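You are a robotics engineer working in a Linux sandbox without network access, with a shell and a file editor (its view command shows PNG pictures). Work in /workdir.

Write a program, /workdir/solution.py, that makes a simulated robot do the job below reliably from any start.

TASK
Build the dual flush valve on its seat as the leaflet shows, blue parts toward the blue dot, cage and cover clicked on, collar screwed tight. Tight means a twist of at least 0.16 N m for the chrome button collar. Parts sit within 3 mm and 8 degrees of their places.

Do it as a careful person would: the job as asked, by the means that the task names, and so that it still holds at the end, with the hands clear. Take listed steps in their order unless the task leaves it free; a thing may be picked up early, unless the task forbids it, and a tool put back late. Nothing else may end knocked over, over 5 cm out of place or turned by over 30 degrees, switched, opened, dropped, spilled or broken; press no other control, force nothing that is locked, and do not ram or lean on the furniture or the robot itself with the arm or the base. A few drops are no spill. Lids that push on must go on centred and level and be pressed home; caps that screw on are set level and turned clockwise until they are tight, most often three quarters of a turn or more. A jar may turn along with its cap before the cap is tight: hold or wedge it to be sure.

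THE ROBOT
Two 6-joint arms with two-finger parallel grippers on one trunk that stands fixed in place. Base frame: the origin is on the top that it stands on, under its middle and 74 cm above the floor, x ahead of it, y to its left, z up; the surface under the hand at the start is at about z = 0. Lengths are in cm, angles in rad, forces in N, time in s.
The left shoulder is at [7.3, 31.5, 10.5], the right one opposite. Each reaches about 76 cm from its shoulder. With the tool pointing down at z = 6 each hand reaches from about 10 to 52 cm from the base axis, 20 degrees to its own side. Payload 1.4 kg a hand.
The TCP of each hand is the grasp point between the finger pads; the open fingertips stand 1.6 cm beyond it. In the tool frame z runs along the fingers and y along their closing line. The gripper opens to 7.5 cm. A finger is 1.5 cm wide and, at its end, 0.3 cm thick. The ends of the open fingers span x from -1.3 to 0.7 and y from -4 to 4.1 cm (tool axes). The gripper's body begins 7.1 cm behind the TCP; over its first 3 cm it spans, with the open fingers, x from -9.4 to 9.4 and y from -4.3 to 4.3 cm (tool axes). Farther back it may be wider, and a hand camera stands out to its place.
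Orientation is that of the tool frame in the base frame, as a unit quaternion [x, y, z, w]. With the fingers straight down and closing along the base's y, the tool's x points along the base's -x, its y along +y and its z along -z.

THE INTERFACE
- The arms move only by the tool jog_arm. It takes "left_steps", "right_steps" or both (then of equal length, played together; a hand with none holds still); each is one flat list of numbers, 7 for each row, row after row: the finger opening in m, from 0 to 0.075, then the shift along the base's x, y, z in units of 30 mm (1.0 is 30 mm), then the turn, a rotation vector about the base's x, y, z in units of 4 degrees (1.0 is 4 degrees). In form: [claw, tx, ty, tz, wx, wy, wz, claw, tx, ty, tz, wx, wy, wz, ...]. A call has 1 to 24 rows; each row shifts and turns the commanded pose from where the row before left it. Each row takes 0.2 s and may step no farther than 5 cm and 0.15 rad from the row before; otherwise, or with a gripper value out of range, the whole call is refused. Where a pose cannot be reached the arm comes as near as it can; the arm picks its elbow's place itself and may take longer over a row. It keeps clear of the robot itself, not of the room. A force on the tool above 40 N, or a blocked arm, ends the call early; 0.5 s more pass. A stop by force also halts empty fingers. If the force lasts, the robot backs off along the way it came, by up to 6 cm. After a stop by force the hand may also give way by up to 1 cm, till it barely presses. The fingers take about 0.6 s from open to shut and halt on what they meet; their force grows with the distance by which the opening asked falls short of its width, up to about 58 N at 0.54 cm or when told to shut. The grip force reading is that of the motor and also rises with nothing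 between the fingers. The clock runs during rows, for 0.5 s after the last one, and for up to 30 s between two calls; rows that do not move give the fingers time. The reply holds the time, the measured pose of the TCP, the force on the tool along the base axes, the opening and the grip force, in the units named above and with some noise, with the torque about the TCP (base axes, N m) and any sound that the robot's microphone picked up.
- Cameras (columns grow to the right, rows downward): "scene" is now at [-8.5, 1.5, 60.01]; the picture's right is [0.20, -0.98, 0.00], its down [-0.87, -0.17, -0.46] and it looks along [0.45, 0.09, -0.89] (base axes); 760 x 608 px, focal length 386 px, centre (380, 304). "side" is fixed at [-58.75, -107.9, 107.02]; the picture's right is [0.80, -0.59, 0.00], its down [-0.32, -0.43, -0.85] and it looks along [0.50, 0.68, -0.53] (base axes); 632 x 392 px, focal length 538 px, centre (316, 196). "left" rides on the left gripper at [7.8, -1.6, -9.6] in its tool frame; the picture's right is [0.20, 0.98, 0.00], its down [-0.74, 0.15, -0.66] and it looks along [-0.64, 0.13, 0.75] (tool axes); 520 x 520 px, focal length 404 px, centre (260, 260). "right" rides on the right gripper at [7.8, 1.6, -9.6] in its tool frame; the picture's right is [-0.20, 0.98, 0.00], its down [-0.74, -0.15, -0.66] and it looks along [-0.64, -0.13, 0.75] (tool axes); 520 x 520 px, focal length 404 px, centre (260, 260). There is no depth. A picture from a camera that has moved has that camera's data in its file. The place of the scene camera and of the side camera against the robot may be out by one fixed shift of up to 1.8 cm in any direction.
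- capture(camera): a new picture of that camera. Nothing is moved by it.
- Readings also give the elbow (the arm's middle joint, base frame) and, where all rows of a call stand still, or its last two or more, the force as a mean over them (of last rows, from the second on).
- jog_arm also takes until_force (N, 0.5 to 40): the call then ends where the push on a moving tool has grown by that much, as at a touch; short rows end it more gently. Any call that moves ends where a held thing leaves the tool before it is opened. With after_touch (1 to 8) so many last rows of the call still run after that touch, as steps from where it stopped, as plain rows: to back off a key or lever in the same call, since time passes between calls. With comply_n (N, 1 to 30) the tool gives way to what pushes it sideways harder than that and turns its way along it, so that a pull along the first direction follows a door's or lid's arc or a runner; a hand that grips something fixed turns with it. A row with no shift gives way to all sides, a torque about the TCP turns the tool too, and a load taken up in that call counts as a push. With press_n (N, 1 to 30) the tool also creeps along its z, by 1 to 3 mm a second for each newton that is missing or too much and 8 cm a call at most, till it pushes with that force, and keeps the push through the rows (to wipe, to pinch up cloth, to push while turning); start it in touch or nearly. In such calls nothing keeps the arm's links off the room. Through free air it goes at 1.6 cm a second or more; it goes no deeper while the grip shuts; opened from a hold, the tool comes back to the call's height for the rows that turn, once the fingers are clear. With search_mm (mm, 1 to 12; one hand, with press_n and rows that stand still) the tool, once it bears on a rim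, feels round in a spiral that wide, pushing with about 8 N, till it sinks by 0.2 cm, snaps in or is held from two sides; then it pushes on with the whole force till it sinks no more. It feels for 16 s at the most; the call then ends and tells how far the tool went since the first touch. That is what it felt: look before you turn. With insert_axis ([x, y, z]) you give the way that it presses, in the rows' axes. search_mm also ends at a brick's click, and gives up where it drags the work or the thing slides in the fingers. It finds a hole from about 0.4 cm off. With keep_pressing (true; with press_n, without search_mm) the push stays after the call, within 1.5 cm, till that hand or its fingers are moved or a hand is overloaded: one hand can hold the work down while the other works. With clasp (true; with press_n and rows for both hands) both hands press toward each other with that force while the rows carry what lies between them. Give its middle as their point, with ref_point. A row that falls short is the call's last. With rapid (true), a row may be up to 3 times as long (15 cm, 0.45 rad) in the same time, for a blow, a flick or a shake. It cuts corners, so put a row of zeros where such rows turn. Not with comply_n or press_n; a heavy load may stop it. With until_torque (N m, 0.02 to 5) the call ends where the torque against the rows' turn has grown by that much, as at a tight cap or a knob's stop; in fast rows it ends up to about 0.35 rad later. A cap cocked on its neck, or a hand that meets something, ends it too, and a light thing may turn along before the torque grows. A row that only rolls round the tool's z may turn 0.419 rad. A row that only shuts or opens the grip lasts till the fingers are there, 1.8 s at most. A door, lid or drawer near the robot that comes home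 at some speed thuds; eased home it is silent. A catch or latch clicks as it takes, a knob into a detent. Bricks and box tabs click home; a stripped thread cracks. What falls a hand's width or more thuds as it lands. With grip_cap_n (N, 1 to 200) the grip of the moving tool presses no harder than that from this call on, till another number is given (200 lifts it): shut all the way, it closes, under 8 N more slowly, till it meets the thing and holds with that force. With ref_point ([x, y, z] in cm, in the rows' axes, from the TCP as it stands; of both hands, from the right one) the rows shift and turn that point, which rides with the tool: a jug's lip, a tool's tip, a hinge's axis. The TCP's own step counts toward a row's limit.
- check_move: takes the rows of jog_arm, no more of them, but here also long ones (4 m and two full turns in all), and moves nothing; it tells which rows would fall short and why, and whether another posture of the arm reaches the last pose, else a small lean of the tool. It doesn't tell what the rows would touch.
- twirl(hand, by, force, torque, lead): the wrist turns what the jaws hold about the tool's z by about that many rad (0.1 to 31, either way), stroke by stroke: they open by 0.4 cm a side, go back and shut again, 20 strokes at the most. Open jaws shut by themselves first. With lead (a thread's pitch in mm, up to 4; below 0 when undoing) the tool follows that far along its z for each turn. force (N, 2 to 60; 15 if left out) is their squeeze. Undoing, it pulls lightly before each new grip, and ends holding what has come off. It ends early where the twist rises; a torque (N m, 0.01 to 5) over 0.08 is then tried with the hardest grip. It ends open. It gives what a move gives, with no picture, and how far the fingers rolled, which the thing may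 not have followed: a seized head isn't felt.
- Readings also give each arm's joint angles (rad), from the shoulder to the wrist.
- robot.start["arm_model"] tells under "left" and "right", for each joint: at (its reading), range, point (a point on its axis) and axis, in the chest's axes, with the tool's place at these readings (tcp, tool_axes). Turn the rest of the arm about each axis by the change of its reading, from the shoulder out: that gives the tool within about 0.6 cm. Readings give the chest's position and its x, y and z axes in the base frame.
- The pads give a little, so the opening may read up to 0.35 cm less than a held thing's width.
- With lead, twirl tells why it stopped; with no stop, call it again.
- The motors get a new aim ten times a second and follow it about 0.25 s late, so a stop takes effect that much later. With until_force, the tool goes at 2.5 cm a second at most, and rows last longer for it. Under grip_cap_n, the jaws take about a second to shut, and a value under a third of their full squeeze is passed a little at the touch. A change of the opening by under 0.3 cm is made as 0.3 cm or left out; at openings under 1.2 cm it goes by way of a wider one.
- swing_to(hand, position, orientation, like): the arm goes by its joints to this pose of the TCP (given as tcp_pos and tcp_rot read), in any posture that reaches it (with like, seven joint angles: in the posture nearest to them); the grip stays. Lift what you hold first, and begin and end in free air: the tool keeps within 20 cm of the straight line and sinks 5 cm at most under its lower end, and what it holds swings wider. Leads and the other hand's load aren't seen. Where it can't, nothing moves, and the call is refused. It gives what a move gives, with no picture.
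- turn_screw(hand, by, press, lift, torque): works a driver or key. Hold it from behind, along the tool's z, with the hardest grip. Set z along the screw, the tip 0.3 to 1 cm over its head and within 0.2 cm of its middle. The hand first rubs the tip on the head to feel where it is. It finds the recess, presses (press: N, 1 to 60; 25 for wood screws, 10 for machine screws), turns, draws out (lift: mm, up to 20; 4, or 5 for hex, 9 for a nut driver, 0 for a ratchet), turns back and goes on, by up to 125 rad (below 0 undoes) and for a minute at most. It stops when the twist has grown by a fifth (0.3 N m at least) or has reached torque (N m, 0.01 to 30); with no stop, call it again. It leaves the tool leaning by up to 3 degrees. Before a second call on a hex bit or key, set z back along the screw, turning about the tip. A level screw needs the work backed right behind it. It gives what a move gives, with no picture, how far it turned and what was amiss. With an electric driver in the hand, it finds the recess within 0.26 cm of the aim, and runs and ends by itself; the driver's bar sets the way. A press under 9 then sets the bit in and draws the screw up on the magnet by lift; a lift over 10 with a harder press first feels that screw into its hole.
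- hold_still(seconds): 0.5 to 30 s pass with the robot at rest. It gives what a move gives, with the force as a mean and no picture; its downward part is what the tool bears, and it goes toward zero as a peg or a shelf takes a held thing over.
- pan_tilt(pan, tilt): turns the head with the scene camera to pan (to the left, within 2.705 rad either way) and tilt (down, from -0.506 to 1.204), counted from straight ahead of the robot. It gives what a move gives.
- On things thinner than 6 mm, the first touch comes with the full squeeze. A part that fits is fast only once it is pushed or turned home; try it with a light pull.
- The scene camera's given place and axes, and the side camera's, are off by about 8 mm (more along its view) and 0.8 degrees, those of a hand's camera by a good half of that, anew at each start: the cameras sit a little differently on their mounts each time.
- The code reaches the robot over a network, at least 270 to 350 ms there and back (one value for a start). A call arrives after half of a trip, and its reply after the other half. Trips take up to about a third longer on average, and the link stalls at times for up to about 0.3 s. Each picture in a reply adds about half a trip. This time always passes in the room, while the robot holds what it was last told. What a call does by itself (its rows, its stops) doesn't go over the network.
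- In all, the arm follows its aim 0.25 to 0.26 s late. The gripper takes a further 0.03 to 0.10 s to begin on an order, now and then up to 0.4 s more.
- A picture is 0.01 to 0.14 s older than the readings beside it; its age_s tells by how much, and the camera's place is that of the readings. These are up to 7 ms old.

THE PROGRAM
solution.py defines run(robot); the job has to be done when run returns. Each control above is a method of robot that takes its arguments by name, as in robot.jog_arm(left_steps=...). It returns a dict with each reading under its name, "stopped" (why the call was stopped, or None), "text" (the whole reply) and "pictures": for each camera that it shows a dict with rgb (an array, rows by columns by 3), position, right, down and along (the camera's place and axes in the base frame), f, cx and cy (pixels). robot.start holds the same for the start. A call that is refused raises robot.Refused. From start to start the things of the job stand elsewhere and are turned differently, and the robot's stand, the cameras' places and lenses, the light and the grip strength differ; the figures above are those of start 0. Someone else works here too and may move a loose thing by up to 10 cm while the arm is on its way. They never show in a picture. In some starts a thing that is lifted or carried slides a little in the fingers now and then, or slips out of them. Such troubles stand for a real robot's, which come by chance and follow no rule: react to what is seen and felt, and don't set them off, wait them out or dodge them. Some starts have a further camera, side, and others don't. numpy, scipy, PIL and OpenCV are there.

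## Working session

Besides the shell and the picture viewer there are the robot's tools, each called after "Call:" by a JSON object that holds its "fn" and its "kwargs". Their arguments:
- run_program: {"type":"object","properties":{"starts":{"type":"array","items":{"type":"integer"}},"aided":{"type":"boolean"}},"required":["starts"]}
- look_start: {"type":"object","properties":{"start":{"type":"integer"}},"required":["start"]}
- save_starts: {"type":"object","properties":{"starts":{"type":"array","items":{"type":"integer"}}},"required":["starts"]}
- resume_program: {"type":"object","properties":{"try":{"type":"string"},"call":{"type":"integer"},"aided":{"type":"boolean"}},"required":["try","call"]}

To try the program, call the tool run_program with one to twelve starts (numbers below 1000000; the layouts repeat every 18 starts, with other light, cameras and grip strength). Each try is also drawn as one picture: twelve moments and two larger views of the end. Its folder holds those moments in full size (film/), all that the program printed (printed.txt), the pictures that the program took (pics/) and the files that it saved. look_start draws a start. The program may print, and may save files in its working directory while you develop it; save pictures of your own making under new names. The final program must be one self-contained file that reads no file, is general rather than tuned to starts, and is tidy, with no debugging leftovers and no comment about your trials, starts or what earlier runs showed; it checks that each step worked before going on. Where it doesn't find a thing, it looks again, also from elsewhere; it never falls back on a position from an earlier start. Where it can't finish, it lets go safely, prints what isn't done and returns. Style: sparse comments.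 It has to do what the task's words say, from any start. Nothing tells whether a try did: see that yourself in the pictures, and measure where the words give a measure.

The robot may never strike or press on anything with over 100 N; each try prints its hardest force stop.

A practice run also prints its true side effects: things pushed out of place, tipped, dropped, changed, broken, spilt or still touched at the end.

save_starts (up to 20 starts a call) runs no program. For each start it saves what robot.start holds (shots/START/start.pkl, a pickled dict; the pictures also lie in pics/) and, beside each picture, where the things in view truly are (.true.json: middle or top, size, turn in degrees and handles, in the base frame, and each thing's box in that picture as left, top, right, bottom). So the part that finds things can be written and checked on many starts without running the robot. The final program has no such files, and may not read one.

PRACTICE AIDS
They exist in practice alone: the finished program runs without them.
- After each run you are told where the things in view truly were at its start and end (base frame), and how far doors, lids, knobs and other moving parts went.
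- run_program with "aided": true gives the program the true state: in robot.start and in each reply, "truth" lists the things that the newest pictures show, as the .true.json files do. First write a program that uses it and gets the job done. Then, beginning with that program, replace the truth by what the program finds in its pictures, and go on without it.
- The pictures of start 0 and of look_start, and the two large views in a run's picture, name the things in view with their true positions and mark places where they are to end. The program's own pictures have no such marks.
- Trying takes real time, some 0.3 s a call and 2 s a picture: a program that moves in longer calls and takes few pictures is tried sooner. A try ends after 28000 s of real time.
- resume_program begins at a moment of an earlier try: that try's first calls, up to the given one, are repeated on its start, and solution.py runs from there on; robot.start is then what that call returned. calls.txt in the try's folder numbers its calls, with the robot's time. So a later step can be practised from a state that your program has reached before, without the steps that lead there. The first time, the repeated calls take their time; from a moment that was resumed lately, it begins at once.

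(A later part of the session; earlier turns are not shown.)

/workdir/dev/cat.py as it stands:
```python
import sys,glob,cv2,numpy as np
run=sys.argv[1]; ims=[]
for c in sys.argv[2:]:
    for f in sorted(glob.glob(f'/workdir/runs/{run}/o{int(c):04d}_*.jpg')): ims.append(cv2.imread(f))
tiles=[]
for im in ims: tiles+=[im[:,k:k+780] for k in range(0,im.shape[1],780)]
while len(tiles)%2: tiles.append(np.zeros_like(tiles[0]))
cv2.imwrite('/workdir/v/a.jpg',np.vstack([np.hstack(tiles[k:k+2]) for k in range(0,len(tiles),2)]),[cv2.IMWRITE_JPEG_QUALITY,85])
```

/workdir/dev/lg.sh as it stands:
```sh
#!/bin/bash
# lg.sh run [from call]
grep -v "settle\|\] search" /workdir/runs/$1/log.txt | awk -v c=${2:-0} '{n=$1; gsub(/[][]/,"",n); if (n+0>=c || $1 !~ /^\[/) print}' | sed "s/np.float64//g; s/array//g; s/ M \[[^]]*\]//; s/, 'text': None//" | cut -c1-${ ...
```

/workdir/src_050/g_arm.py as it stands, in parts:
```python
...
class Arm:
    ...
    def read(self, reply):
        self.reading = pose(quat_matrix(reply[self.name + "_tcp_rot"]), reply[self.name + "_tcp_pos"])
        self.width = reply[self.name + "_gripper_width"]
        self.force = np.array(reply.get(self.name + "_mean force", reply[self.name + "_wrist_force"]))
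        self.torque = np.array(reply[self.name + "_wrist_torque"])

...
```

```bash
cd /workdir && cat src/g_arm.py
```

```text
# ---------------------------------------------------------------- moving an arm

# The joints' friction, as half their dead band in rad, and their stiffness in N m / rad.
PLAY = np.array([6.5, 11, 10, 9, 8, 6]) / 1e3
STIFFNESS = np.array([80, 90, 85, 9, 10, 10])
GEARING = np.array([1, 1, 1.009, 1, 1, 1])


class Trouble(Exception):
    """A step did not go as planned; it may be tried again after a new look."""


class OutOfReach(Trouble):
    """The arm went as far as its joints let it."""


MISHAPS = (Trouble, ArithmeticError, LookupError, ValueError)


class Listener:
    """The robot, with a count of the catches that it has heard snap shut and not pop open again."""

    def __init__(self, robot):
        self.robot, self.start, self.clicks = robot, robot.start, 0

    def __getattr__(self, name):
        def call(**arguments):
            try:
                reply = getattr(self.robot, name)(**arguments)
            except self.robot.Refused as refusal:
                raise Trouble(f"the robot refused {name} ({refusal})") from None
            heard = "".join(reply["text"].split("heard:")[1:])
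            self.clicks += heard.count("snap") - heard.count("pop")
            return reply
        return call


def windup(side, q, force):
    """How far the soft joints must be commanded past q for the tool to push down with force."""
    T, points, axes = chain(side, q)
    lever = T[..., None, :3, 3] - points
    return -force * np.cross(axes, lever)[..., 2] / 100 / STIFFNESS


def may_press(side, q, force):
    """Whether the command for such a push stays near enough to the tool for the robot not to call the arm blocked."""
    wound = q + windup(side, q, force)
    return (np.linalg.norm((forward(side, wound) - forward(side, q))[..., :3, 3], axis=-1) < 14.3) & (margin(wound) > 0.06)


class Arm:
    """One arm. Its poses and joint angles are the true ones, as far as the calibration tells them."""

    def __init__(self, robot, name):
        self.robot, self.name, self.side = robot, name, SIDE[name]
        self.zero_error, self.footing = 1.7 * (1 - GEARING), np.eye(4)
        self.read(robot.start)
        self.aim, self.target, self.opening = self.reading, self.q, min(self.width, 7.5)
        self.given_mount = inv(self.reading) @ View(robot.start["pictures"][name]).T
        self.mount = self.given_mount
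        self.held = self.grip = self.bias = None
        self.span, self.squeeze, self.match = 0.0, 200, 1.0

    def read(self, reply):
        self.reading = pose(quat_matrix(reply[self.name + "_tcp_rot"]), reply[self.name + "_tcp_pos"])
        self.width = reply[self.name + "_gripper_width"]
        self.force = np.array(reply.get(self.name + "_mean force", reply[self.name + "_wrist_force"]))
        self.torque = np.array(reply[self.name + "_wrist_torque"])

    def true_pose(self, motors):
        return self.footing @ forward(self.side, motors * GEARING + self.zero_error)

    def motors(self, q):
        return (inverse(self.side, inv(self.footing) @ forward(self.side, q)) - self.zero_error) / GEARING

    @property
    def q(self):
        return inverse(self.side, self.T)

    @property
    def T(self):
        return self.true_pose(inverse(self.side, self.reading))

    @property
    def aimed(self):
        return forward(self.side, self.target)

    def touches(self):
        return self.force[2] > 5.5

    def fingers(self):
        return Body(jaws_shape(round(self.width, 1)), self.T)

    def picture(self):
        view = View(self.robot.capture(camera=self.name)["pictures"][self.name], self.T @ self.mount)
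        view.arm, view.joints = self, inverse(self.side, self.reading)
        view.screens = [(self.fingers().shape, inv(self.mount))]
        view.size[1] *= 0.82
        self.bias = view.bias = view.bias if view.T[2, 2] < -0.45 or self.bias is None else self.bias
        return view

    def jog(self, steps, **modes):
        rows = [np.r_[self.opening / 100, d[:3] / 3, d[3:] / (4 * DEG)] for d in steps]
        reply = self.robot.jog_arm(**{self.name + "_steps": np.concatenate(rows).tolist()}, grip_cap_n=self.squeeze, **modes)
        self.read(reply)
        stopped = reply["stopped"] or ("out of reach" if "out of reach" in reply["text"] else "")
        if self.held and self.opening == 0 and ("left the tool" in stopped or self.width < max(self.span - 0.7, 0.25)):
            self.held.lose((self.T @ self.grip @ shift(*self.held.shape.middle))[:3, 3], fell=True)
            stopped, self.held = f"the {self.held.name} slipped out", None
        if stopped and not ("search_mm" in modes and self.held):
            self.aim, self.target = self.reading, self.q
            raise (OutOfReach if stopped == "out of reach" else Trouble)(f"the {self.name} arm stopped short ({stopped})")

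    def play(self, poses):
        """Commands the poses, one to a row."""
        steps, at = [], self.aim
        for T in poses:
            d = gap(at, T)
            n = int(max(norm(d[:3]) / 4.8, norm(d[3:]) / 0.145)) + 1
            steps, at = steps + [d / n] * n, T
        for k in range(0, len(steps), 24):
            self.jog(steps[k:k + 24])
        self.aim = at

    def follow(self, path, free=False, force=0.0):
        """Runs through joint angles, each joint led by its friction; in free air the lag that is left is learnt."""
        path = np.asarray(path)
        lead = PLAY * np.clip(np.diff(np.vstack([self.target, path]), axis=0) / 3e-4, -1, 1)
        commands = self.motors(path) + lead + windup(self.side, path, force)
        self.play(forward(self.side, np.vstack([commands, commands[-1]])))
        self.target = path[-1]
        if free and not self.touches():
            miss, travel = self.q - path[-1], path[-1] - path[max(len(path) - 5, 0)]
            share = 1.0 if np.abs(miss).max() > 0.03 else 0.45 * (travel * lead[-1] > 0.009 * PLAY)
            self.aim = forward(self.side, commands[-1] + share * miss)

    def swing(self, corners):
        """Moves through free air, straight in joint angles from corner to corner."""
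        path = []
        for a, b in zip([self.target] + list(corners), corners):
            T = forward(self.side, np.linspace(a, b, 9))
            moves = np.array([gap(A, B) for A, B in zip(T, T[1:])])
            length, turn = np.linalg.norm(moves.reshape(-1, 2, 3), axis=2).sum(0)
            t = np.linspace(0, 1, int(max(length / 3, turn / 0.1, np.abs(b - a).max() / 0.1)) + 3)[1:, None]
            path += list(a + (b - a) * (t - 0.6 * np.sin(2 * PI * t) / (2 * PI)))
        self.follow(path, free=True)

    def slide(self, T, pace=1.0, free=False):
        """Moves the tool straight to T, by pace at each row."""
        d = gap(self.aimed, T)
        n = int(max(norm(d[:3]), 20 * norm(d[3:])) / pace) + 1
        path = inverse(self.side, np.array([nudge(self.aimed, d * t) for t in np.linspace(0, 1, n + 1)[1:]]))
        if margin(path).min() < min(0.04, margin(self.target)):
            raise Trouble(f"the {self.name} arm cannot reach that far")
        self.follow(path, free)

    def run_in(self, T, approach):
        """Runs up to T from the offset approach, so that every joint arrives in motion and its lag is learnt."""
        q = inverse(self.side, T)
        if margin(q) < 0.04:
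            raise Trouble(f"the {self.name} arm cannot reach that far")
        run_up = q - inverse(self.side, pose(p=approach) @ T)
        run_up = np.where(run_up < -1e-6, -1, 1) * np.maximum(np.abs(run_up), 0.012)
        self.follow(np.clip(q - np.outer((1, 1, 1 / 2, 1 / 6, 0), run_up), LOW + 0.02, HIGH - 0.02), free=True)

    def rise(self, height):
        """Goes straight up, or as nearly so as the joints allow."""
        path = inverse(self.side, shift(z=np.linspace(0, height, int(height / 0.6) + 2)[1:]) @ self.aimed)
        with suppress(OutOfReach):
            self.follow(np.clip(path, LOW + 0.06, HIGH - 0.06))

    def reach(self, T):
        """Runs the open fingers in to T along their own direction; on if they end too shallow, again if too deep."""
        early = 0.0
        for _ in range(4):
            self.slide(T @ shift(z=-3.2), 1.2, free=True)
            self.run_in(T @ shift(z=-2.4), -0.8 * T[:3, 2])
            self.slide(T @ shift(z=-early), 0.4)
            for _ in range(3):
                short = gap(self.T, T)[:3]
                if 0.14 < short @ T[:3, 2] < 1.5 and not self.touches():
                    self.slide(pose(p=0.8 * short) @ self.aimed, 0.3)
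            miss = gap(T, self.T)[:3] @ T[:3, :3]
            note("reach", arm=self, miss=gap(T, self.T), crept=gap(T, self.aimed)[:3].round(2))
            if norm(miss / (0.3, 0.4, 0.16)) < 1 or self.touches():
                break
            early = max(early + miss[2], 0) + 0.1
        if norm(miss) > 0.6:
            self.slide(self.aimed @ shift(z=-3), free=True)
            raise Trouble(f"the {self.name} hand was held up on its way in")

    def settle(self, T, within, approach):
        """Brings the held part to T precisely; backs off if it meets something."""
        for attempt in range(12):
            self.run_in(T @ inv(self.grip), approach)
            note("settle", arm=self, q=((self.q - self.target) * 1e3).round(1), miss=gap(T, self.T @ self.grip))
            if self.touches():
                return self.rise(1.5)
            if self.held.misses_by(self.T @ self.grip, T) < within * (0.85 + 0.04 * attempt):
                break

    def sink(self, depth, down=-UP, force=3, **modes):
        """Lets the tool creep down by depth, or till it bears on something with force; gives how far it went."""
        start, gone = self.reading, 0.0
        while gone < depth - 0.2:
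            rows = int(np.clip((depth - gone) / 0.31 + 0.9, 2, 24))
            self.jog(np.zeros((rows, 6)), press_n=force, insert_axis=list(down), **modes)
            before, gone = gone, gap(start, self.reading)[:3] @ down
            note("sink", arm=self, rows=rows, gone=round(float(gone), 2), miss=gap(start, self.reading))
            if modes or gone - before < 0.2 * (rows - 1.3):
                break
        self.target = self.q
        wound = forward(self.side, self.target + windup(self.side, self.target, np.clip(self.force[2] - 1.3, 0, 8)))
        self.aim = pose(p=gap(start, self.reading)[:3] + UP * gap(self.aimed, wound)[2]) @ self.aim
        return gone

    def press(self, force):
        """Pushes straight down about this hard where the tool stands; 0 ends the push."""
        start = inverse(self.side, self.aim)
        wound = windup(self.side, self.target, force)
        end = self.motors(self.target) + wound + PLAY * np.clip(wound / PLAY, -1, 1)
        path = np.linspace(start, end, int(np.abs(end - start).max() / 0.02) + 2)[1:]
        self.play(forward(self.side, np.vstack([path, end, end])))

    def jaws(self, opening, squeeze=200):
        self.opening, self.squeeze = float(np.clip(opening, 0, 7.5)), squeeze
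        self.play([self.aim] * 2)
```

```bash
cd /workdir && sed -n 450,462p runs/050_start51/calls.txt | cut -c1-200; grep -n "turn {" runs/050_start51/log.txt | tail -8 | cut -c1-200; cat dev/debug.py | head -80; sed -n 1,150p src/h_world.py
```

```text
450 1177.6 s jog_arm
451 1181.8 s jog_arm
452 1183.6 s jog_arm
453 1185.4 s jog_arm
454 1187.2 s jog_arm
455 1188.7 s jog_arm
456 1190.5 s jog_arm
457 1191.9 s jog_arm
458 1194.4 s jog_arm
459 1194.7 s capture
460 1201.2 s jog_arm
461 1205.3 s jog_arm
462 1210.9 s jog_arm
276:[448]   turn {'turned': 1035} [-2.0 2.0 2.2mm 0.4 -0.1 0.6deg] F [1.8 0.8 4.3] M [0.03 0.13 0.04] w 5.64
277:[449]   turn {'turned': 1059} [-1.5 1.5 2.0mm 0.4 -0.3 0.9deg] F [-0.2 -1.4  2.5] M [0.05 0.02 0.11] w 5.64
278:[450]   turn {'turned': 1083} [-0.9 1.3 2.1mm -0.1 -0.4 1.0deg] F [ 0.7 -2.5  0.1] M [ 0.1  -0.01  0.1 ] w 5.64
279:[451]   turn {'turned': 1107} [-3.6 -0.0 1.8mm -0.6 0.1 1.6deg] F [ 0.6 -3.2  1.3] M [0.2  0.08 0.27] w 5.66
280:[452]   turn {'turned': 1113} [-3.0 0.1 1.7mm -0.8 0.2 1.8deg] F [ 0.8 -2.   1. ] M [0.06 0.07 0.22] w 5.64
281:[453]   turn {'turned': 1119} [-0.5 -0.1 1.4mm -0.9 -0.4 1.4deg] F [ 0.2 -3.7  0.1] M [0.09 0.06 0.29] w 5.57
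282:[454]   turn {'turned': 1125} [-0.5 -0.1 1.3mm -1.6 -0.6 2.5deg] F [ 0.7 -3.1 -0.4] M [0.11 0.01 0.48] w 5.59
283:[455]   turn {'turned': 1128} [-1.1 -0.2 1.4mm -1.7 -0.2 2.6deg] F [-0.4 -4.3 -0.3] M [ 0.09 -0.03  0.46] w 5.64


# ================================================================ development only
import os, pickle, time, traceback
np.set_printoptions(precision=2, suppress=True, linewidth=200)
DEV = dict(n=0, calls=0, log=open("log.txt", "w"), t0=time.time(), job=None, truth={})
RESUME = None
STOP = None
FORGET = None


def say(*a):
    print(f"[{DEV['calls']}]", *a, file=DEV["log"], flush=True)


def six(d):
    return "[" + " ".join(f"{x * 10:.1f}" for x in d[:3]) + "mm " + " ".join(f"{x / DEG:.1f}" for x in d[3:]) + "deg]"


def overlay(view, edges):
    im = cv2.resize(view.rgb[:int(view.size[1]), :, ::-1], None, fx=1.5, fy=1.5, interpolation=cv2.INTER_CUBIC)
    for e in edges:
        if e.view is view and len(e.local):
            px = view.project(move(e.body.T, e.local))
            ok = (e.score * np.exp(-0.5 * e.misses() ** 2)).max(1) > 0.25 if hasattr(e, "score") else np.ones(len(px), bool)
            for p, o in zip(px, ok):
                q = ((p + 0.5) * 1.5 - 0.5) * 16
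                cv2.circle(im, (int(q[0]), int(q[1])), 14, (255, 0, 255) if o else (0, 255, 255), -1, cv2.LINE_AA, 4)
    return im


def save(tag, views, edges):
    name = f"o{DEV['calls']:04d}_{tag.replace(' ', '_')}.jpg"
    cv2.imwrite(name, np.hstack([overlay(v, edges) for v in views]), [cv2.IMWRITE_JPEG_QUALITY, 80])


def state_of(job):
    arms = [{k: v for k, v in vars(a).items() if k not in ("robot", "held")} | {"held": a.held and a.held.name} for a in job.arms]
    things = {t.name: {k: v for k, v in vars(t).items() if k in ("T", "doubt", "fitted", "not_at", "last_seen", "odds")} for t in job.things}
    return dict(arms=arms, things=things, head_error=job.head_error, clicks=job.robot.clicks)


def restore(job, s):
    names = {t.name: t for t in job.things}
    for t in job.things:
        vars(t).update(s["things"][t.name])
    for a, d in zip(job.arms, s["arms"]):
        vars(a).update(d)
        a.held = names.get(d["held"])
    job.head_error = s["head_error"]
    job.robot.clicks = s.get("clicks", sum(p.fitted and p.push > 0 for p in job.parts))
    for p in job.parts:
        if FORGET and FORGET in p.name: p.T = None
        if p.fitted:
            p.T = p.spun_like(p.T, p.home())


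def checkpoint(tag=""):
    if DEV["job"] is not None:
        DEV.setdefault("states", {})[DEV["calls"]] = pickle.dumps(state_of(DEV["job"]))


def note(tag, **k):
    part, arm = k.get("part"), k.get("arm")
    name = part.name if part else ""
    if tag == "calibrated":
        m = k["misfit"][:6 * len(k["sightings"])].reshape(-1, 6) * spread(0.08, 0.2)
        say(tag, len(k["sightings"]), "seat", k["x"][:3], (k["x"][3:].reshape(2, -1) * k["doubts"] * np.r_[[1e3] * 11, 10, 10, 10]).round().astype(int).tolist(), "rms", six(np.sqrt((m ** 2).mean(0))))
    elif tag == "begin":
        if part.fitted:
            return
        say("=====", name, f"{time.time() - DEV['t0']:.0f}s")
        checkpoint()
        if STOP and name == STOP:
            raise SystemExit
    elif tag == "plan":
        G = k["G"]
        say(tag, name, arm.name, "cost %.1f+%.1f" % k["cost"], "tilt %.0f" % (np.arctan2(-G[2, 0], -G[2, 2]) / DEG), "tcp z %.2f" % G[2, 3], "at", part.T[:3, 3],
            k.get("release", ""), [(T[:2, 3].round(), round(T[2, 2], 1)) for T in k.get("chain", [])])
    elif tag == "inspect":
# ---------------------------------------------------------------- keeping clear

POST = np.vstack([beads((0, 0, -1), (0, 0, 3), 5.5, 2), beads((0, 0, 7), (-14, 0, 45), 3.0, 10),
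                  beads((-14, 0, 50), (-9, 0, 59), 7.0, 2)])
POSTURES = np.array([(0.0, 1.2, 1.4), (-0.25, 1.5, 1.2), (-0.9, 2.1, 1.0)])


def base_balls(side):
    return np.vstack([beads((6, -30 * side, 1), (6, -30 * side, 9), 4.6, 3),
                      beads((6, -37 * side, -3), (6, -23 * side, -3), 4.6, 6)])


def guard_balls(side):
    """The room around an arm's foot that the robot keeps its hands out of."""
    return np.vstack([beads((6, -30 * side, 1), (6, -30 * side, 10.3), 6.9, 4),
                      beads((6, -37.7 * side, 3), (6, -22.3 * side, 3), 4.7, 7)])


def ball_gaps(balls, others):
    """The least distance from each set of balls (... x n x 4) to the others."""
    a, b = balls[..., :3], others[:, :3]
    d = np.sqrt(np.maximum((a * a).sum(-1)[..., None] + (b * b).sum(-1) - 2 * a @ b.T, 0))
    return (d - balls[..., 3:] - others[:, 3]).min((-1, -2))


def robot_balls(arm, q, width=None):
    """Balls that fill the arm, the gripper's body and, more roughly, the fingers."""
    width = arm.width if width is None else width
    fingers = [beads((x, s * (width / 2 + 0.5), z), (-1, s * (width / 2 + 0.8), -4), 1.1, 4)
               for s in (-1, 1) for x, z in ((0, 0.8), (-5, -4))]
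    hand = carry_balls(forward(arm.side, q), np.vstack([palm_balls(arm.side, width)] + fingers))
    return np.concatenate([arm_balls(arm.side, q), hand], -2)


class World:
    """The arms and the things on the table, and the room between them."""

    def __init__(self, robot, things):
        self.robot, self.things = Listener(robot), things
        self.arms = [Arm(self.robot, name) for name in SIDE]

    def other(self, arm):
        return self.arms[arm is self.arms[0]]

    def standing(self, *but):
        held = [arm.held for arm in self.arms]
        return [t for t in self.things if t.T is not None and t not in but and t not in held]

    def gaps(self, balls, but=()):
        """The least distance from each set of balls to the table and to the things on it."""
        flat = balls.reshape(-1, 4)
        d = flat[:, 2] - flat[:, 3]
        for thing in self.standing(*but):
            reach = thing.shape.radius + thing.doubt + 2.5 + flat[:, 3]
            k = np.flatnonzero(((flat[:, :3] - thing.middle()) ** 2).sum(1) < reach ** 2)
            if len(k):
                local = move(inv(thing.T), flat[k, :3])
                d[k] = np.minimum(d[k], thing.shape.distance(local) - flat[k, 3] - thing.doubt)
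        return d.reshape(balls.shape[:-1]).min(-1)

    def room(self, arm, q, width, but=(), other=False):
        """How much room the arm has at joint angles q (n x 6); its bulky parts count as larger than they are."""
        bulk = robot_balls(arm, q, width)
        fine = np.concatenate([bulk[:, 2:-16] + [0, 0, 0, 0.4], carry_balls(forward(arm.side, q), finger_balls(width))], 1)
        room = self.gaps(fine, but)
        room = np.minimum(room, ball_gaps(bulk, np.vstack([POST, guard_balls(-arm.side)])) - 1.0)
        room = np.minimum(room, ball_gaps(bulk[:, 14:], guard_balls(arm.side)))
        upper = bulk[:, None, :7, :3] - bulk[:, 19:, None, :3]
        room = np.minimum(room, (np.linalg.norm(upper, axis=-1) - bulk[:, 19:, None, 3]).min((1, 2)) - 5.0)
        if other:
            other = self.other(arm)
            room = np.minimum(room, ball_gaps(bulk, robot_balls(other, other.q)) - 3.0)
        return room

    def back_off(self, arm, least=0.0):
        """Raises the empty hand till its fingers have room, however they open or shut."""
        heights = least + np.arange(0, 9, 0.4)
        fingers = np.vstack([finger_balls(width) for width in np.linspace(0, 7.5, 9)])
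        height = heights[np.minimum(self.gaps(carry_balls(shift(z=heights) @ arm.aimed, fingers)), 1.2).argmax()]
        if height > 0:
            arm.rise(height)

    def route(self, arm, goal, detours=150, high=9.0):
        """Corners of a way in joint angles to goal that keeps clear, and high between its ends, or None."""
        start, load = arm.target, None
        width = arm.width if arm.held else arm.opening
        if arm.held:
            points = arm.held.shape.points
            points = move(arm.grip, points[::len(points) // 50 + 1])
            load = np.c_[points, np.full(len(points), 0.2)]

        def survey(q):
            T = forward(arm.side, q)
            room = np.minimum(self.room(arm, q, width, other=True), 30 * margin(q))
            if load is not None:
                balls = carry_balls(T, load)
                room = np.minimum(room, np.minimum(self.gaps(balls), ball_gaps(balls, POST)))
            return T[:, :3, 3], room

        ends, end_room = survey(np.array([start, goal]))
        known = {}

        def clear(a, b):
            key = a.tobytes() + b.tobytes()
            if key not in known:
                at, room = survey(np.linspace(a, b, int(np.abs(b - a).max() / 0.05) + 3))
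                away = at[:, None] - ends
                need = np.minimum((end_room - 0.15 + 0.2 * np.linalg.norm(away, axis=2)).min(1), 1.5)
                floor = (ends[:, 2] - 1 + 0.4 * np.maximum(np.linalg.norm(away[..., :2], axis=2) - 4, 0)).min(1)
                known[key] = (room >= need).all() and (at[:, 2] >= np.minimum(floor, high + 1.6)).all()
            return known[key]

        def lifted(q):
            return [q] + [q + share * np.r_[0, posture - q[1:4], 0, 0] for posture in POSTURES for share in (0.3, 0.6, 1)]

        def length(way):
            return sum(np.abs(b - a).max() + 0.3 * norm(b - a) + 0.3 for a, b in zip(way, way[1:]))

        ways = [[start] + [q for q in (a, b) if q is not start and q is not goal] + [goal]
                for a in lifted(start) for b in lifted(goal)]
        random = np.random.default_rng(0)
        for _ in range(detours):
            middle = start + random.random() * (goal - start) + random.normal(0, 0.35, 6) - [0, 0.3, 0.1, 0.1, 0, 0]
            if margin(middle) > 0.1:
                ways += [[start, middle, goal], [start, lifted(start)[1], middle, lifted(goal)[1], goal]]
        for way in sorted(ways, key=length):
            if all(clear(a, b) for a, b in zip(way, way[1:])):
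                return way[1:]
        return self.route(arm, goal, detours, 0.0) if high and detours else None

    def go(self, arm, goal, meet=False):
        """Takes the arm to the joint angles goal; the other one gets out of its way if need be, unless they are to meet."""
        way = None
        if self.room(arm, goal[None], arm.opening, other=True)[0] > min(1.5, self.room(arm, goal[None], arm.opening)[0]) - 1e-6:
            way = self.route(arm, goal, 0)
        if way is None:
            if not meet:
                self.park(self.other(arm))
            way = self.route(arm, goal)
        if way is None:
            raise Trouble(f"no clear way for the {arm.name} arm")
        arm.swing(way)

    def park(self, arm, heading=100):
        goal = np.r_[-heading * DEG, POSTURES[0], PI / 2, 0]
        if np.abs(goal - arm.target).max() > 0.05:
            way = self.route(arm, goal)
            if way is None:
                raise Trouble(f"no clear way to park the {arm.name} arm")
            arm.swing(way)
```

```bash
cd /workdir && cat > dev/t38.py <<'EOF'
exec(open('replay.py').read())
import sys
run=sys.argv[1]; a,b=int(sys.argv[2]),int(sys.argv[3])
J=pickle.load(open(f'/workdir/runs/{run}/jogs.pkl','rb'))
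print(type(J), len(J), type(J[0]) if isinstance(J,list) else list(J)[:3])
x=J[0] if isinstance(J,list) else J[list(J)[0]]
print(x if not isinstance(x,dict) else {k:type(v) for k,v in x.items()})
EOF
cd dev; python3 t38.py 050_start51 450 460 | cut -c1-600; sed -n 80,200p debug.py | grep -n -i "jog" ; cd ..; python3 dev/cat.py 050_start51 459 
```

```text
<class 'list'> 488 <class 'tuple'>
(1, {'left_steps': [0.07490000000000001, 0.00544814792350697, 0.4778722425904469, 0.30155279853490197, 0.0777266671214666, -0.31605269702521094, 0.4743955364439542, 0.07490000000000001, -0.009001551970321486, 0.41594621101871593, 0.11505416840471956, 0.01928905610505384, -0.16055402208830793, 0.512054248633332, 0.07490000000000001, -0.03296735190510939, 0.5010126915998446, 0.13860391509426861, 0.03681331135178707, -0.1913149898433202, 0.6213658078953248, 0.07490000000000001, -0.07385146351020211, 0.6155126142422063, 0.171627642302249, 0.05589666023235349, -0.23385458554280447, 0.76749864612886
46:            if name == "jog_arm":
47:                DEV.setdefault("jogs", []).append((DEV["calls"], k, {a: b for a, b in reply.items() if a != "pictures"}))
49:            if name == "jog_arm" and (reply["stopped"] or any(w in reply["text"].lower() for w in ("reach", "heard"))):
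117:        pickle.dump(DEV.get("jogs", []), open("jogs.pkl", "wb"))
```

```bash
cd /workdir && cat > dev/t38.py <<'EOF'
exec(open('replay.py').read())
import sys
run=sys.argv[1]; a,b=int(sys.argv[2]),int(sys.argv[3])
J=pickle.load(open(f'/workdir/runs/{run}/jogs.pkl','rb'))
for c,k,r in J:
    if a<=c<=b:
        n='left' if 'left_steps' in k else 'right'; s=np.array(k[n+'_steps']).reshape(-1,7)
        print(c,n,len(s),'open',s[0,0].round(4),'cap',k.get('grip_cap_n'),'cmd',(s[:,1:4].sum(0)*3).round(2),(s[:,4:].sum(0)*4).round(1),'pos',r[n+'_tcp_pos'],'w',r[n+'_gripper_width'],'g',r[n+'_finger_force'],'F',r[n+'_wrist_force'],'M',r[n+'_wrist_torque'],r['text'].split('heard:')[1:])
EOF
cd dev; python3 t38.py 050_start51 446 458 | cut -c1-260; python3 t38.py 050_start50 440 470 | cut -c1-260 | tail -22 | head -16; grep "result collar" ../runs/050_start50/log.txt
```

```text
446 right 2 open 0.0 cap 10 cmd [0. 0. 0.] [0. 0. 0.] pos [28.15, 7.19, 15.86] w 5.64 g 10.0 F [-1.5, -1.0, 0.5] M [0.06, -0.13, -0.06] []
447 right 17 open 0.0 cap 10 cmd [-0.77 -0.71 -0.85] [ -1.4   0.6 -24.2] pos [27.85, 7.31, 15.91] w 5.64 g 9.9 F [1.9, 0.4, 4.2] M [0.04, 0.05, 0.08] []
448 right 17 open 0.0 cap 10 cmd [-0.32 -0.06 -0.07] [  0.    0.8 -23.9] pos [27.73, 7.4, 15.97] w 5.64 g 9.6 F [1.8, 0.8, 4.3] M [0.03, 0.13, 0.04] []
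449 right 17 open 0.0 cap 10 cmd [-0.19  0.1  -0.37] [ -0.9   1.1 -23.8] pos [27.66, 7.48, 15.95] w 5.64 g 9.3 F [-0.2, -1.4, 2.5] M [0.05, 0.02, 0.11] []
450 right 17 open 0.0 cap 10 cmd [-0.01  0.36 -0.04] [ -0.1   0.1 -23.9] pos [27.66, 7.62, 15.88] w 5.64 g 9.7 F [0.7, -2.5, 0.1] M [0.1, -0.01, 0.1] []
451 right 17 open 0.0 cap 10 cmd [0.05 0.37 0.02] [  0.2   0.1 -24. ] pos [27.39, 7.66, 15.71] w 5.66 g 10.2 F [0.6, -3.2, 1.3] M [0.2, 0.08, 0.27] []
452 right 5 open 0.0 cap 14 cmd [0.03 0.1  0.  ] [ 0.1  0.1 -6. ] pos [27.47, 7.71, 15.66] w 5.64 g 9.9 F [0.8, -2.0, 1.0] M [0.06, 0.07, 0.22] []
453 right 5 open 0.0 cap 14 cmd [ 0.04  0.11 -0.  ] [ 0.1  0.1 -6. ] pos [27.73, 7.72, 15.59] w 5.57 g 13.5 F [0.2, -3.7, 0.1] M [0.09, 0.06, 0.29] []
454 right 5 open 0.0 cap 14 cmd [ 0.05  0.11 -0.01] [ 0.1  0.1 -6.1] pos [27.75, 7.76, 15.53] w 5.59 g 15.4 F [0.7, -3.1, -0.4] M [0.11, 0.01, 0.48] []
455 right 3 open 0.0 cap 14 cmd [ 0.03  0.05 -0.  ] [ 0.  0. -3.] pos [27.7, 7.76, 15.52] w 5.64 g 17.1 F [-0.4, -4.3, -0.3] M [0.09, -0.03, 0.46] []
456 right 5 open 0.0 cap 14 cmd [0.32 0.   1.19] [ 0.2 -1.5  2.5] pos [27.71, 7.74, 15.61] w 5.64 g 16.5 F [-0.9, -2.0, -0.1] M [0.34, -0.03, 0.16] []
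457 right 2 open 0.075 cap 200 cmd [0. 0. 0.] [0. 0. 0.] pos [27.72, 7.73, 15.61] w 7.49 g 0.0 F [0.3, 0.5, -0.7] M [0.04, 0.01, 0.01] []
458 right 8 open 0.075 cap 200 cmd [2.04 4.55 4.83] [10.6 -4.6 -0.1] pos [29.63, 12.25, 20.79] w 7.49 g 0.0 F [0.3, 0.0, 0.0] M [-0.04, 0.03, 0.01] [' pop']
441 left 7 open 0.075 cap 200 cmd [ 0.07 -0.01  3.41] [ 0.3  0.6 -0. ] pos [33.8, 12.55, 18.5] w 7.47 g 0.0 F [-1.5, 0.4, -1.2] M [0.01, -0.02, -0.01] []
443 left 21 open 0.063 cap 200 cmd [-10.85  -4.3  -10.37] [ 56.4 -18.8 -51.9] pos [23.12, 7.82, 8.54] w 6.27 g 0.1 F [-0.5, 1.1, 0.3] M [0.05, -0.04, 0.02] []
445 left 4 open 0.063 cap 200 cmd [ 0.93  0.69 -2.42] [-1.8 -0.   0.7] pos [23.7, 8.82, 6.25] w 6.27 g 0.1 F [0.9, -2.0, 0.1] M [0.03, -0.03, 0.02] []
446 left 6 open 0.063 cap 200 cmd [ 0.29  0.15 -0.96] [ 0.4 -0.5 -0.2] pos [23.94, 9.01, 5.14] w 6.27 g 0.1 F [-0.5, -0.2, 0.4] M [0.05, 0.07, 0.0] []
447 left 8 open 0.063 cap 200 cmd [ 0.42  0.51 -2.22] [ 0.1  0.  -0.1] pos [24.23, 9.4, 2.84] w 6.27 g 0.1 F [-0.1, 0.7, 1.3] M [0.04, -0.01, 0.04] []
448 left 2 open 0.0 cap 20 cmd [0. 0. 0.] [0. 0. 0.] pos [24.32, 9.44, 2.61] w 4.05 g 17.7 F [-0.8, 0.1, -0.3] M [-0.01, 0.06, 0.02] []
449 left 7 open 0.0 cap 20 cmd [-0.11 -0.47  3.88] [-1.5 -0.2  0. ] pos [24.41, 9.14, 5.76] w 4.05 g 16.8 F [0.1, 0.4, -1.5] M [-0.04, 0.0, 0.01] []
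450 left 24 open 0.0 cap 20 cmd [ 0.97  1.01 11.01] [-47.7  11.2  77.4] pos [25.64, 10.02, 17.36] w 4.05 g 18.0 F [-1.5, 1.4, -2.5] M [0.0, -0.07, -0.03] []
451 left 24 open 0.0 cap 20 cmd [6.41 1.13 2.83] [-18.6  33.8 114.3] pos [31.81, 11.27, 20.23] w 4.05 g 17.6 F [-1.0, -0.1, -0.2] M [0.01, -0.01, -0.02] []
452 left 7 open 0.0 cap 20 cmd [1.68 1.02 0.44] [-1.9  5.6 15.1] pos [33.43, 12.19, 20.72] w 4.05 g 17.2 F [-1.7, -0.2, -2.1] M [0.0, -0.02, -0.04] []
453 right 24 open 0.05 cap 200 cmd [25.25 47.5  16.6 ] [ -0.5 -28.2 112.2] pos [26.86, -14.07, 45.42] w 5.04 g 0.0 F [0.8, -1.1, 0.1] M [-0.02, -0.01, 0.02] []
454 right 16 open 0.05 cap 200 cmd [ -7.51  22.96 -22.95] [-28.5  14.6  17.7] pos [19.12, 8.38, 22.89] w 5.04 g 0.0 F [0.4, -0.1, 0.2] M [-0.04, 0.06, 0.01] []
457 left 6 open 0.0 cap 20 cmd [-0.03 -0.35 -2.21] [ 0.9 -0.3 -1.1] pos [33.5, 11.9, 18.43] w 4.05 g 17.8 F [1.8, -0.1, 0.7] M [-0.05, 0.01, 0.0] []
458 left 6 open 0.0 cap 20 cmd [-0.03  0.07  0.  ] [-0.1 -0.2  0.1] pos [33.54, 12.0, 18.49] w 4.05 g 17.6 F [0.8, -0.6, 1.6] M [0.01, 0.02, 0.01] []
459 left 6 open 0.0 cap 20 cmd [-0.05  0.02 -0.02] [ 0.  -0.2  0.2] pos [33.44, 11.97, 18.32] w 4.05 g 17.4 F [1.1, 0.2, 1.9] M [-0.02, 0.04, -0.01] []
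460 left 6 open 0.0 cap 20 cmd [-0.    0.04  0.06] [-0.  -0.2 -0.1] pos [33.43, 12.03, 18.52] w 4.05 g 18.2 F [2.5, 0.6, 0.5] M [-0.03, 0.05, -0.02] []
[442]   result collar [-0.3 0.7 0.7mm -0.4 0.2 -0.0deg]
```

View /workdir/v/a.jpg

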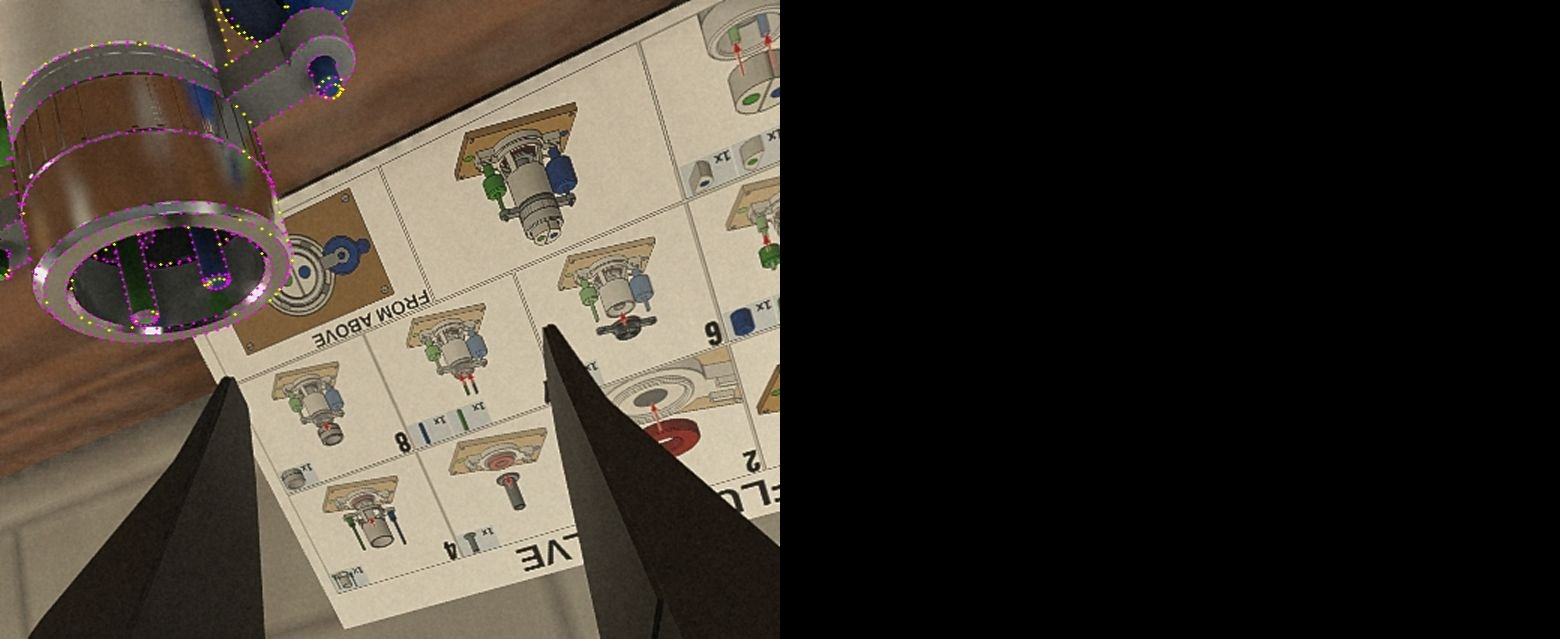

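```bash
cd /workdir && cat src/e_kin.py | sed -n 1,75p; dev/lg.sh 050_start51 251 200 | head -14; echo; dev/lg.sh 050_start59 365 200 | head -14; echo; dev/lg.sh 050_start59 212 200 | head -8; echo;  dev/lg.sh 050_start58 296 200 | head -12; echo; dev/lg.sh 050_start60 443 200 | head -10
```

```text
# ---------------------------------------------------------------- kinematics

SIDE = {"left": -1, "right": 1}
LOW = np.array([-2.58, -1.536, 0.5, -1.536, 0.035, -2.06])
HIGH = np.array([3.02, 2.06, 3.054, 1.536, 3.107, 2.06])
DOWN = np.diag([-1.0, 1.0, -1.0])
UPPER_ARM, FOREARM, WRIST, HAND = 26.4, np.array([24.5, 0, 6.0]), 7.4, np.array([4.4, 0, 16.63])


def chain(side, q):
    """The tool pose, and a point on each joint's axis with its direction, for joint angles q (... x 6)."""
    q = np.moveaxis(np.asarray(q, float), -1, 0)
    A = rz(side * q[0])
    foot = np.array([6, -30 * side, 10.5]) + 0 * A[..., 0]
    shoulder = foot + 2 * A[..., 0]
    elbow = shoulder + UPPER_ARM * (A @ ry(q[1]))[..., 2]
    wrist = elbow + A @ ry(q[1] + q[2] - PI / 2) @ FOREARM
    B = A @ ry(q[1] + q[2] + q[3] - PI)
    knuckle = wrist - WRIST * B[..., 2]
    C = B @ rx(-side * (q[4] - PI / 2))
    R = C @ rz(-side * q[5]) @ DOWN
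    points = np.stack([foot, shoulder, elbow, wrist, knuckle, knuckle], -2)
    axes = np.stack([side * A[..., 2], A[..., 1], A[..., 1], A[..., 1], -side * B[..., 0], -side * C[..., 2]], -2)
    return pose(R, knuckle + R @ HAND), points, axes


def forward(side, q):
    return chain(side, q)[0]


def jacobian(side, q, point):
    _, points, axes = chain(side, q)
    return np.c_[np.cross(axes, point - points), axes].T


def inverse(side, T):
    """Joint angles for tool poses T; they lie outside the joints' ranges where T is out of reach."""
    R = T[..., :3, :3]
    w = T[..., :3, 3] - R @ HAND - [6, -30 * side, 10.5]
    heading = np.arctan2(w[..., 1], w[..., 0])
    M = rz(-heading) @ R @ DOWN
    pitch = np.arctan2(M[..., 0, 2], M[..., 2, 2])
    r, z = np.hypot(w[..., 0], w[..., 1]) - 2 + WRIST * np.sin(pitch), w[..., 2] + WRIST * np.cos(pitch)
    fore = norm(FOREARM)
    c = (r * r + z * z - UPPER_ARM ** 2 - fore ** 2) / (2 * UPPER_ARM * fore)
    bend = np.arccos(np.clip(c, -1, 1))
    q2 = np.arctan2(r, z) - np.arctan2(fore * np.sin(bend), UPPER_ARM + fore * np.cos(bend))
    q3 = bend + np.arctan2(FOREARM[2], FOREARM[0])
    q5 = PI / 2 + side * np.arcsin(np.clip(M[..., 1, 2], -1, 1))
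    q6 = -side * np.arctan2(M[..., 1, 0], M[..., 1, 1])
    return np.stack([side * heading, q2, q3, pitch + PI - q2 - q3, q5, q6], -1)


def margin(q):
    """How far the joints are from their ends, and the wrist from standing over the arm's foot."""
    fore = q[..., 1] + q[..., 2] - PI / 2
    out = 2 + UPPER_ARM * np.sin(q[..., 1]) + FOREARM[0] * np.cos(fore) + FOREARM[2] * np.sin(fore) + WRIST * np.cos(fore + q[..., 3])
    return np.minimum(np.minimum(q - LOW, HIGH - q).min(-1), (out - 4) / 20)


def tool_pose(point, heading, tilt):
    """The tool at point with level jaws, its fingers leaning by tilt from straight down toward heading."""
    return pose(rz(heading) @ ry(-np.asarray(tilt)) @ DOWN, point)


def beads(a, b, radius, n):
    """Balls (x, y, z, radius) in a row from a to b."""
    at = np.linspace(0, 1, n)[:, None]
    centres = np.asarray(a, float)[..., None, :] * (1 - at) + np.asarray(b, float)[..., None, :] * at
    return np.concatenate([centres, np.full(centres.shape[:-1] + (1,), radius)], -1)


def carry_balls(T, balls):
    centres = move(T, balls[:, :3])
    return np.concatenate([centres, np.broadcast_to(balls[:, 3:], centres.shape[:-1] + (1,))], -1)
[251] placed cover own 0.63/374 0.62/136 base 0.57/99 0.68/144
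[251]   result cover [0.3 -0.3 0.2mm -0.3 -0.3 0.0deg]
[251]   result cover [0.3 -0.3 0.2mm -0.3 -0.3 0.0deg]
[251] ===== blue push rod 555s
[251] plan blue push rod left cost 0.2+0.3 tilt 20 tcp z 3.99 at [ 21.81 -14.4    0.6 ]  []
[255] inspect blue push rod score 0.36 edges 0.51 31 moved [0.1 -0.4 1.4mm 0.6 0.2 0.0deg] z 0.48
[258]   reach {'crept': ([-0., -0., -0.])} [0.3 1.1 -0.7mm -0.1 0.1 -0.1deg] F [-0.2  1.1  0.5] w 2.83
[259]   gripped {}  F [0.05 0.42 1.5 ] w 1.3
[261] TROUBLE the jaws did not close on the blue push rod
[263] plan blue push rod right cost 0.4+0.5 tilt 25 tcp z 3.97 at [ 21.88 -15.07   0.48]  []
[268] inspect blue push rod score 0.54 edges 0.73 30 moved [-0.2 -0.7 -0.1mm -0.4 -0.5 -0.0deg] z 0.72
[271]   reach {'crept': ([-0.,  0.,  0.])} [-0.3 0.1 0.8mm 0.2 0.1 0.3deg] F [ 0.1 -0.5  0.3] w 2.83
[272]   gripped {}  F [ 0.41 -0.31  0.64] w 0.5
[278] held blue push rod own 0.73/40 0.56/17 base 0.66/327 0.64/139 grip [0.0 -0.0 -0.1mm 0.0 0.5 -0.0deg] local [-0.2 -1.7 0.7mm 0.6 -0.5 -0.1deg]

[367] placed blue push rod own 0.83/35 0.73/17 base 0.65/361 0.56/137
[367]   result blue push rod [-0.1 0.1 -0.1mm 0.1 0.4 -0.0deg]
[367] ===== green push rod 729s
[367] plan green push rod left cost 0.4+0.3 tilt 20 tcp z 3.99 at [ 22.06 -19.23   0.78]  []
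[371] inspect green push rod score 0.70 edges 0.77 32 moved [-0.0 0.4 0.1mm 1.8 0.3 0.0deg] z 0.53
[374]   reach {'crept': ([ 0.,  0., -0.])} [0.2 2.5 -0.7mm 0.3 0.2 0.0deg] F [-0.4  1.3  0.6] w 2.91
[375]   gripped {}  F [-0.54  1.78  0.31] w 1.33
[377] TROUBLE the jaws did not close on the green push rod
[379] plan green push rod right cost 0.4+0.5 tilt 25 tcp z 3.97 at [ 22.22 -19.47   0.53]  []
[384] inspect green push rod score 0.69 edges 0.82 32 moved [0.1 1.3 -0.0mm -3.1 0.1 0.0deg] z 0.44
[387]   reach {'crept': ([-0., -0., -0.])} [-0.7 -0.2 -0.2mm 0.2 0.4 0.1deg] F [-0.5 -1.1  0.9] w 2.79
[388]   gripped {}  F [ 0.1  -0.45  0.3 ] w 0.5
[394] held green push rod own 0.77/54 0.71/14 base 0.53/287 0.60/144 grip [0.1 0.0 -0.3mm 0.1 -0.7 -0.0deg] local [-0.2 -0.5 0.8mm 0.3 -0.4 -0.1deg]
[394]   hover green push rod [0.2 -1.8 19.1mm 6.1 -2.6 0.1deg]

[212] plan blue float right cost 0.3+0.7 tilt 25 tcp z 3.97 at [39.53 11.61 -0.  ]  []
[215] inspect blue float score 0.63 edges 0.61 126 moved [0.2 0.7 1.6mm 0.4 -0.4 0.0deg] z 0.16
[218]   reach {'crept': ([ 0.,  0., -0.])} [-1.2 0.7 1.2mm -0.1 0.2 0.1deg] F [-2.  -2.4 -0.8] w 5.83
[219]   gripped {}  F [-1.73 -2.32 -0.32] w 3.44
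[222] held blue float own 0.46/134 base 0.50/70 grip [0.0 -0.0 -0.0mm 0.0 -0.0 -0.0deg] local [-0.5 1.5 -0.7mm 0.1 0.2 0.3deg]
[222]   hover blue float [2.1 -1.9 15.3mm 2.8 -2.7 0.0deg]
[222] TROUBLE the right arm cannot reach that far
[229]   sink {'rows': 9, 'gone': 1.27} [2.3 -0.6 -12.7mm -0.1 -0.4 -0.0deg] F [-0.37 -0.2   3.46] w 3.29

[297]   reach {'crept': ([-0.09, -0.16, -0.1 ])} [0.0 -3.7 2.8mm -0.4 -0.2 -0.0deg] F [-1.   3.  -0.6] w 2.62
[301]   reach {'crept': ([ 0.05, -0.12, -0.22])} [2.3 -1.5 1.5mm -0.3 -0.0 0.1deg] F [-1.6  4.  -1. ] w 2.62
[306]   reach {'crept': ([-0.13, -0.01, -0.16])} [-0.7 2.4 -9.4mm 1.2 0.3 0.1deg] F [ 3.1 -4.2  0.3] w 2.62
[307] TROUBLE the left hand was held up on its way in
[310] plan green push rod right cost 0.4+0.5 tilt 25 tcp z 3.97 at [ 21.94 -19.22   0.59]  []
[315] inspect green push rod score 0.77 edges 0.85 31 moved [-0.5 0.3 -0.1mm -1.2 -1.2 0.0deg] z 0.66
[318]   reach {'crept': ([0., 0., 0.])} [-0.1 0.0 -0.4mm -0.3 0.1 0.0deg] F [-0.7  0.2  1.4] w 2.83
[319]   gripped {}  F [-0.61  0.3   0.2 ] w 0.52
[325] held green push rod own 0.74/42 0.76/16 base 0.59/293 0.60/140 grip [0.1 0.0 -0.2mm 0.0 -0.4 -0.0deg] local [-0.9 1.1 -0.7mm 0.2 -0.4 0.4deg]
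[325]   hover green push rod [-0.0 0.6 16.5mm 4.2 -1.3 0.0deg]
[332] held green push rod own 0.75/36 0.75/15 base 0.57/319 0.63/141 grip [0.1 0.0 -0.0mm -0.1 0.5 0.0deg] local [-0.6 1.1 0.1mm 0.3 -0.5 0.3deg]
[332]   hover green push rod [-0.0 -0.7 0.5mm -2.8 1.7 -0.0deg]

[444] placed collar own 0.48/251 base 0.67/146
[444]   result collar [-0.3 -0.0 0.5mm -0.3 0.3 -0.0deg]
[444] ===== blue button 915s
[444] plan blue button left cost 0.0+5.6 tilt -0 tcp z 2.62 at [26.48 43.26  0.  ]  [(([18., 11.]), (1.0))]
[446] inspect blue button score 0.67 edges 0.78 100 moved [-1.1 2.0 2.6mm 0.1 0.1 -0.2deg] z 0.26
[449]   reach {'crept': ([0., 0., 0.])} [0.1 0.2 -0.5mm -0.3 -0.1 0.3deg] F [-0.5  1.   0.3] w 4.19
[450]   gripped {}  F [-0.49  0.22  0.57] w 1.91
[455] SLIP blue button 0.22 -> 0.24 [-1.4 2.1 12.7mm -2.3 23.5 1.4deg]
[455] TROUBLE the left arm cannot reach that far
[463]   sink {'rows': 9, 'gone': 1.6} [0.0 0.1 -16.0mm 0.0 0.0 0.0deg] F [-0.25  0.01  2.94] w 1.91
```

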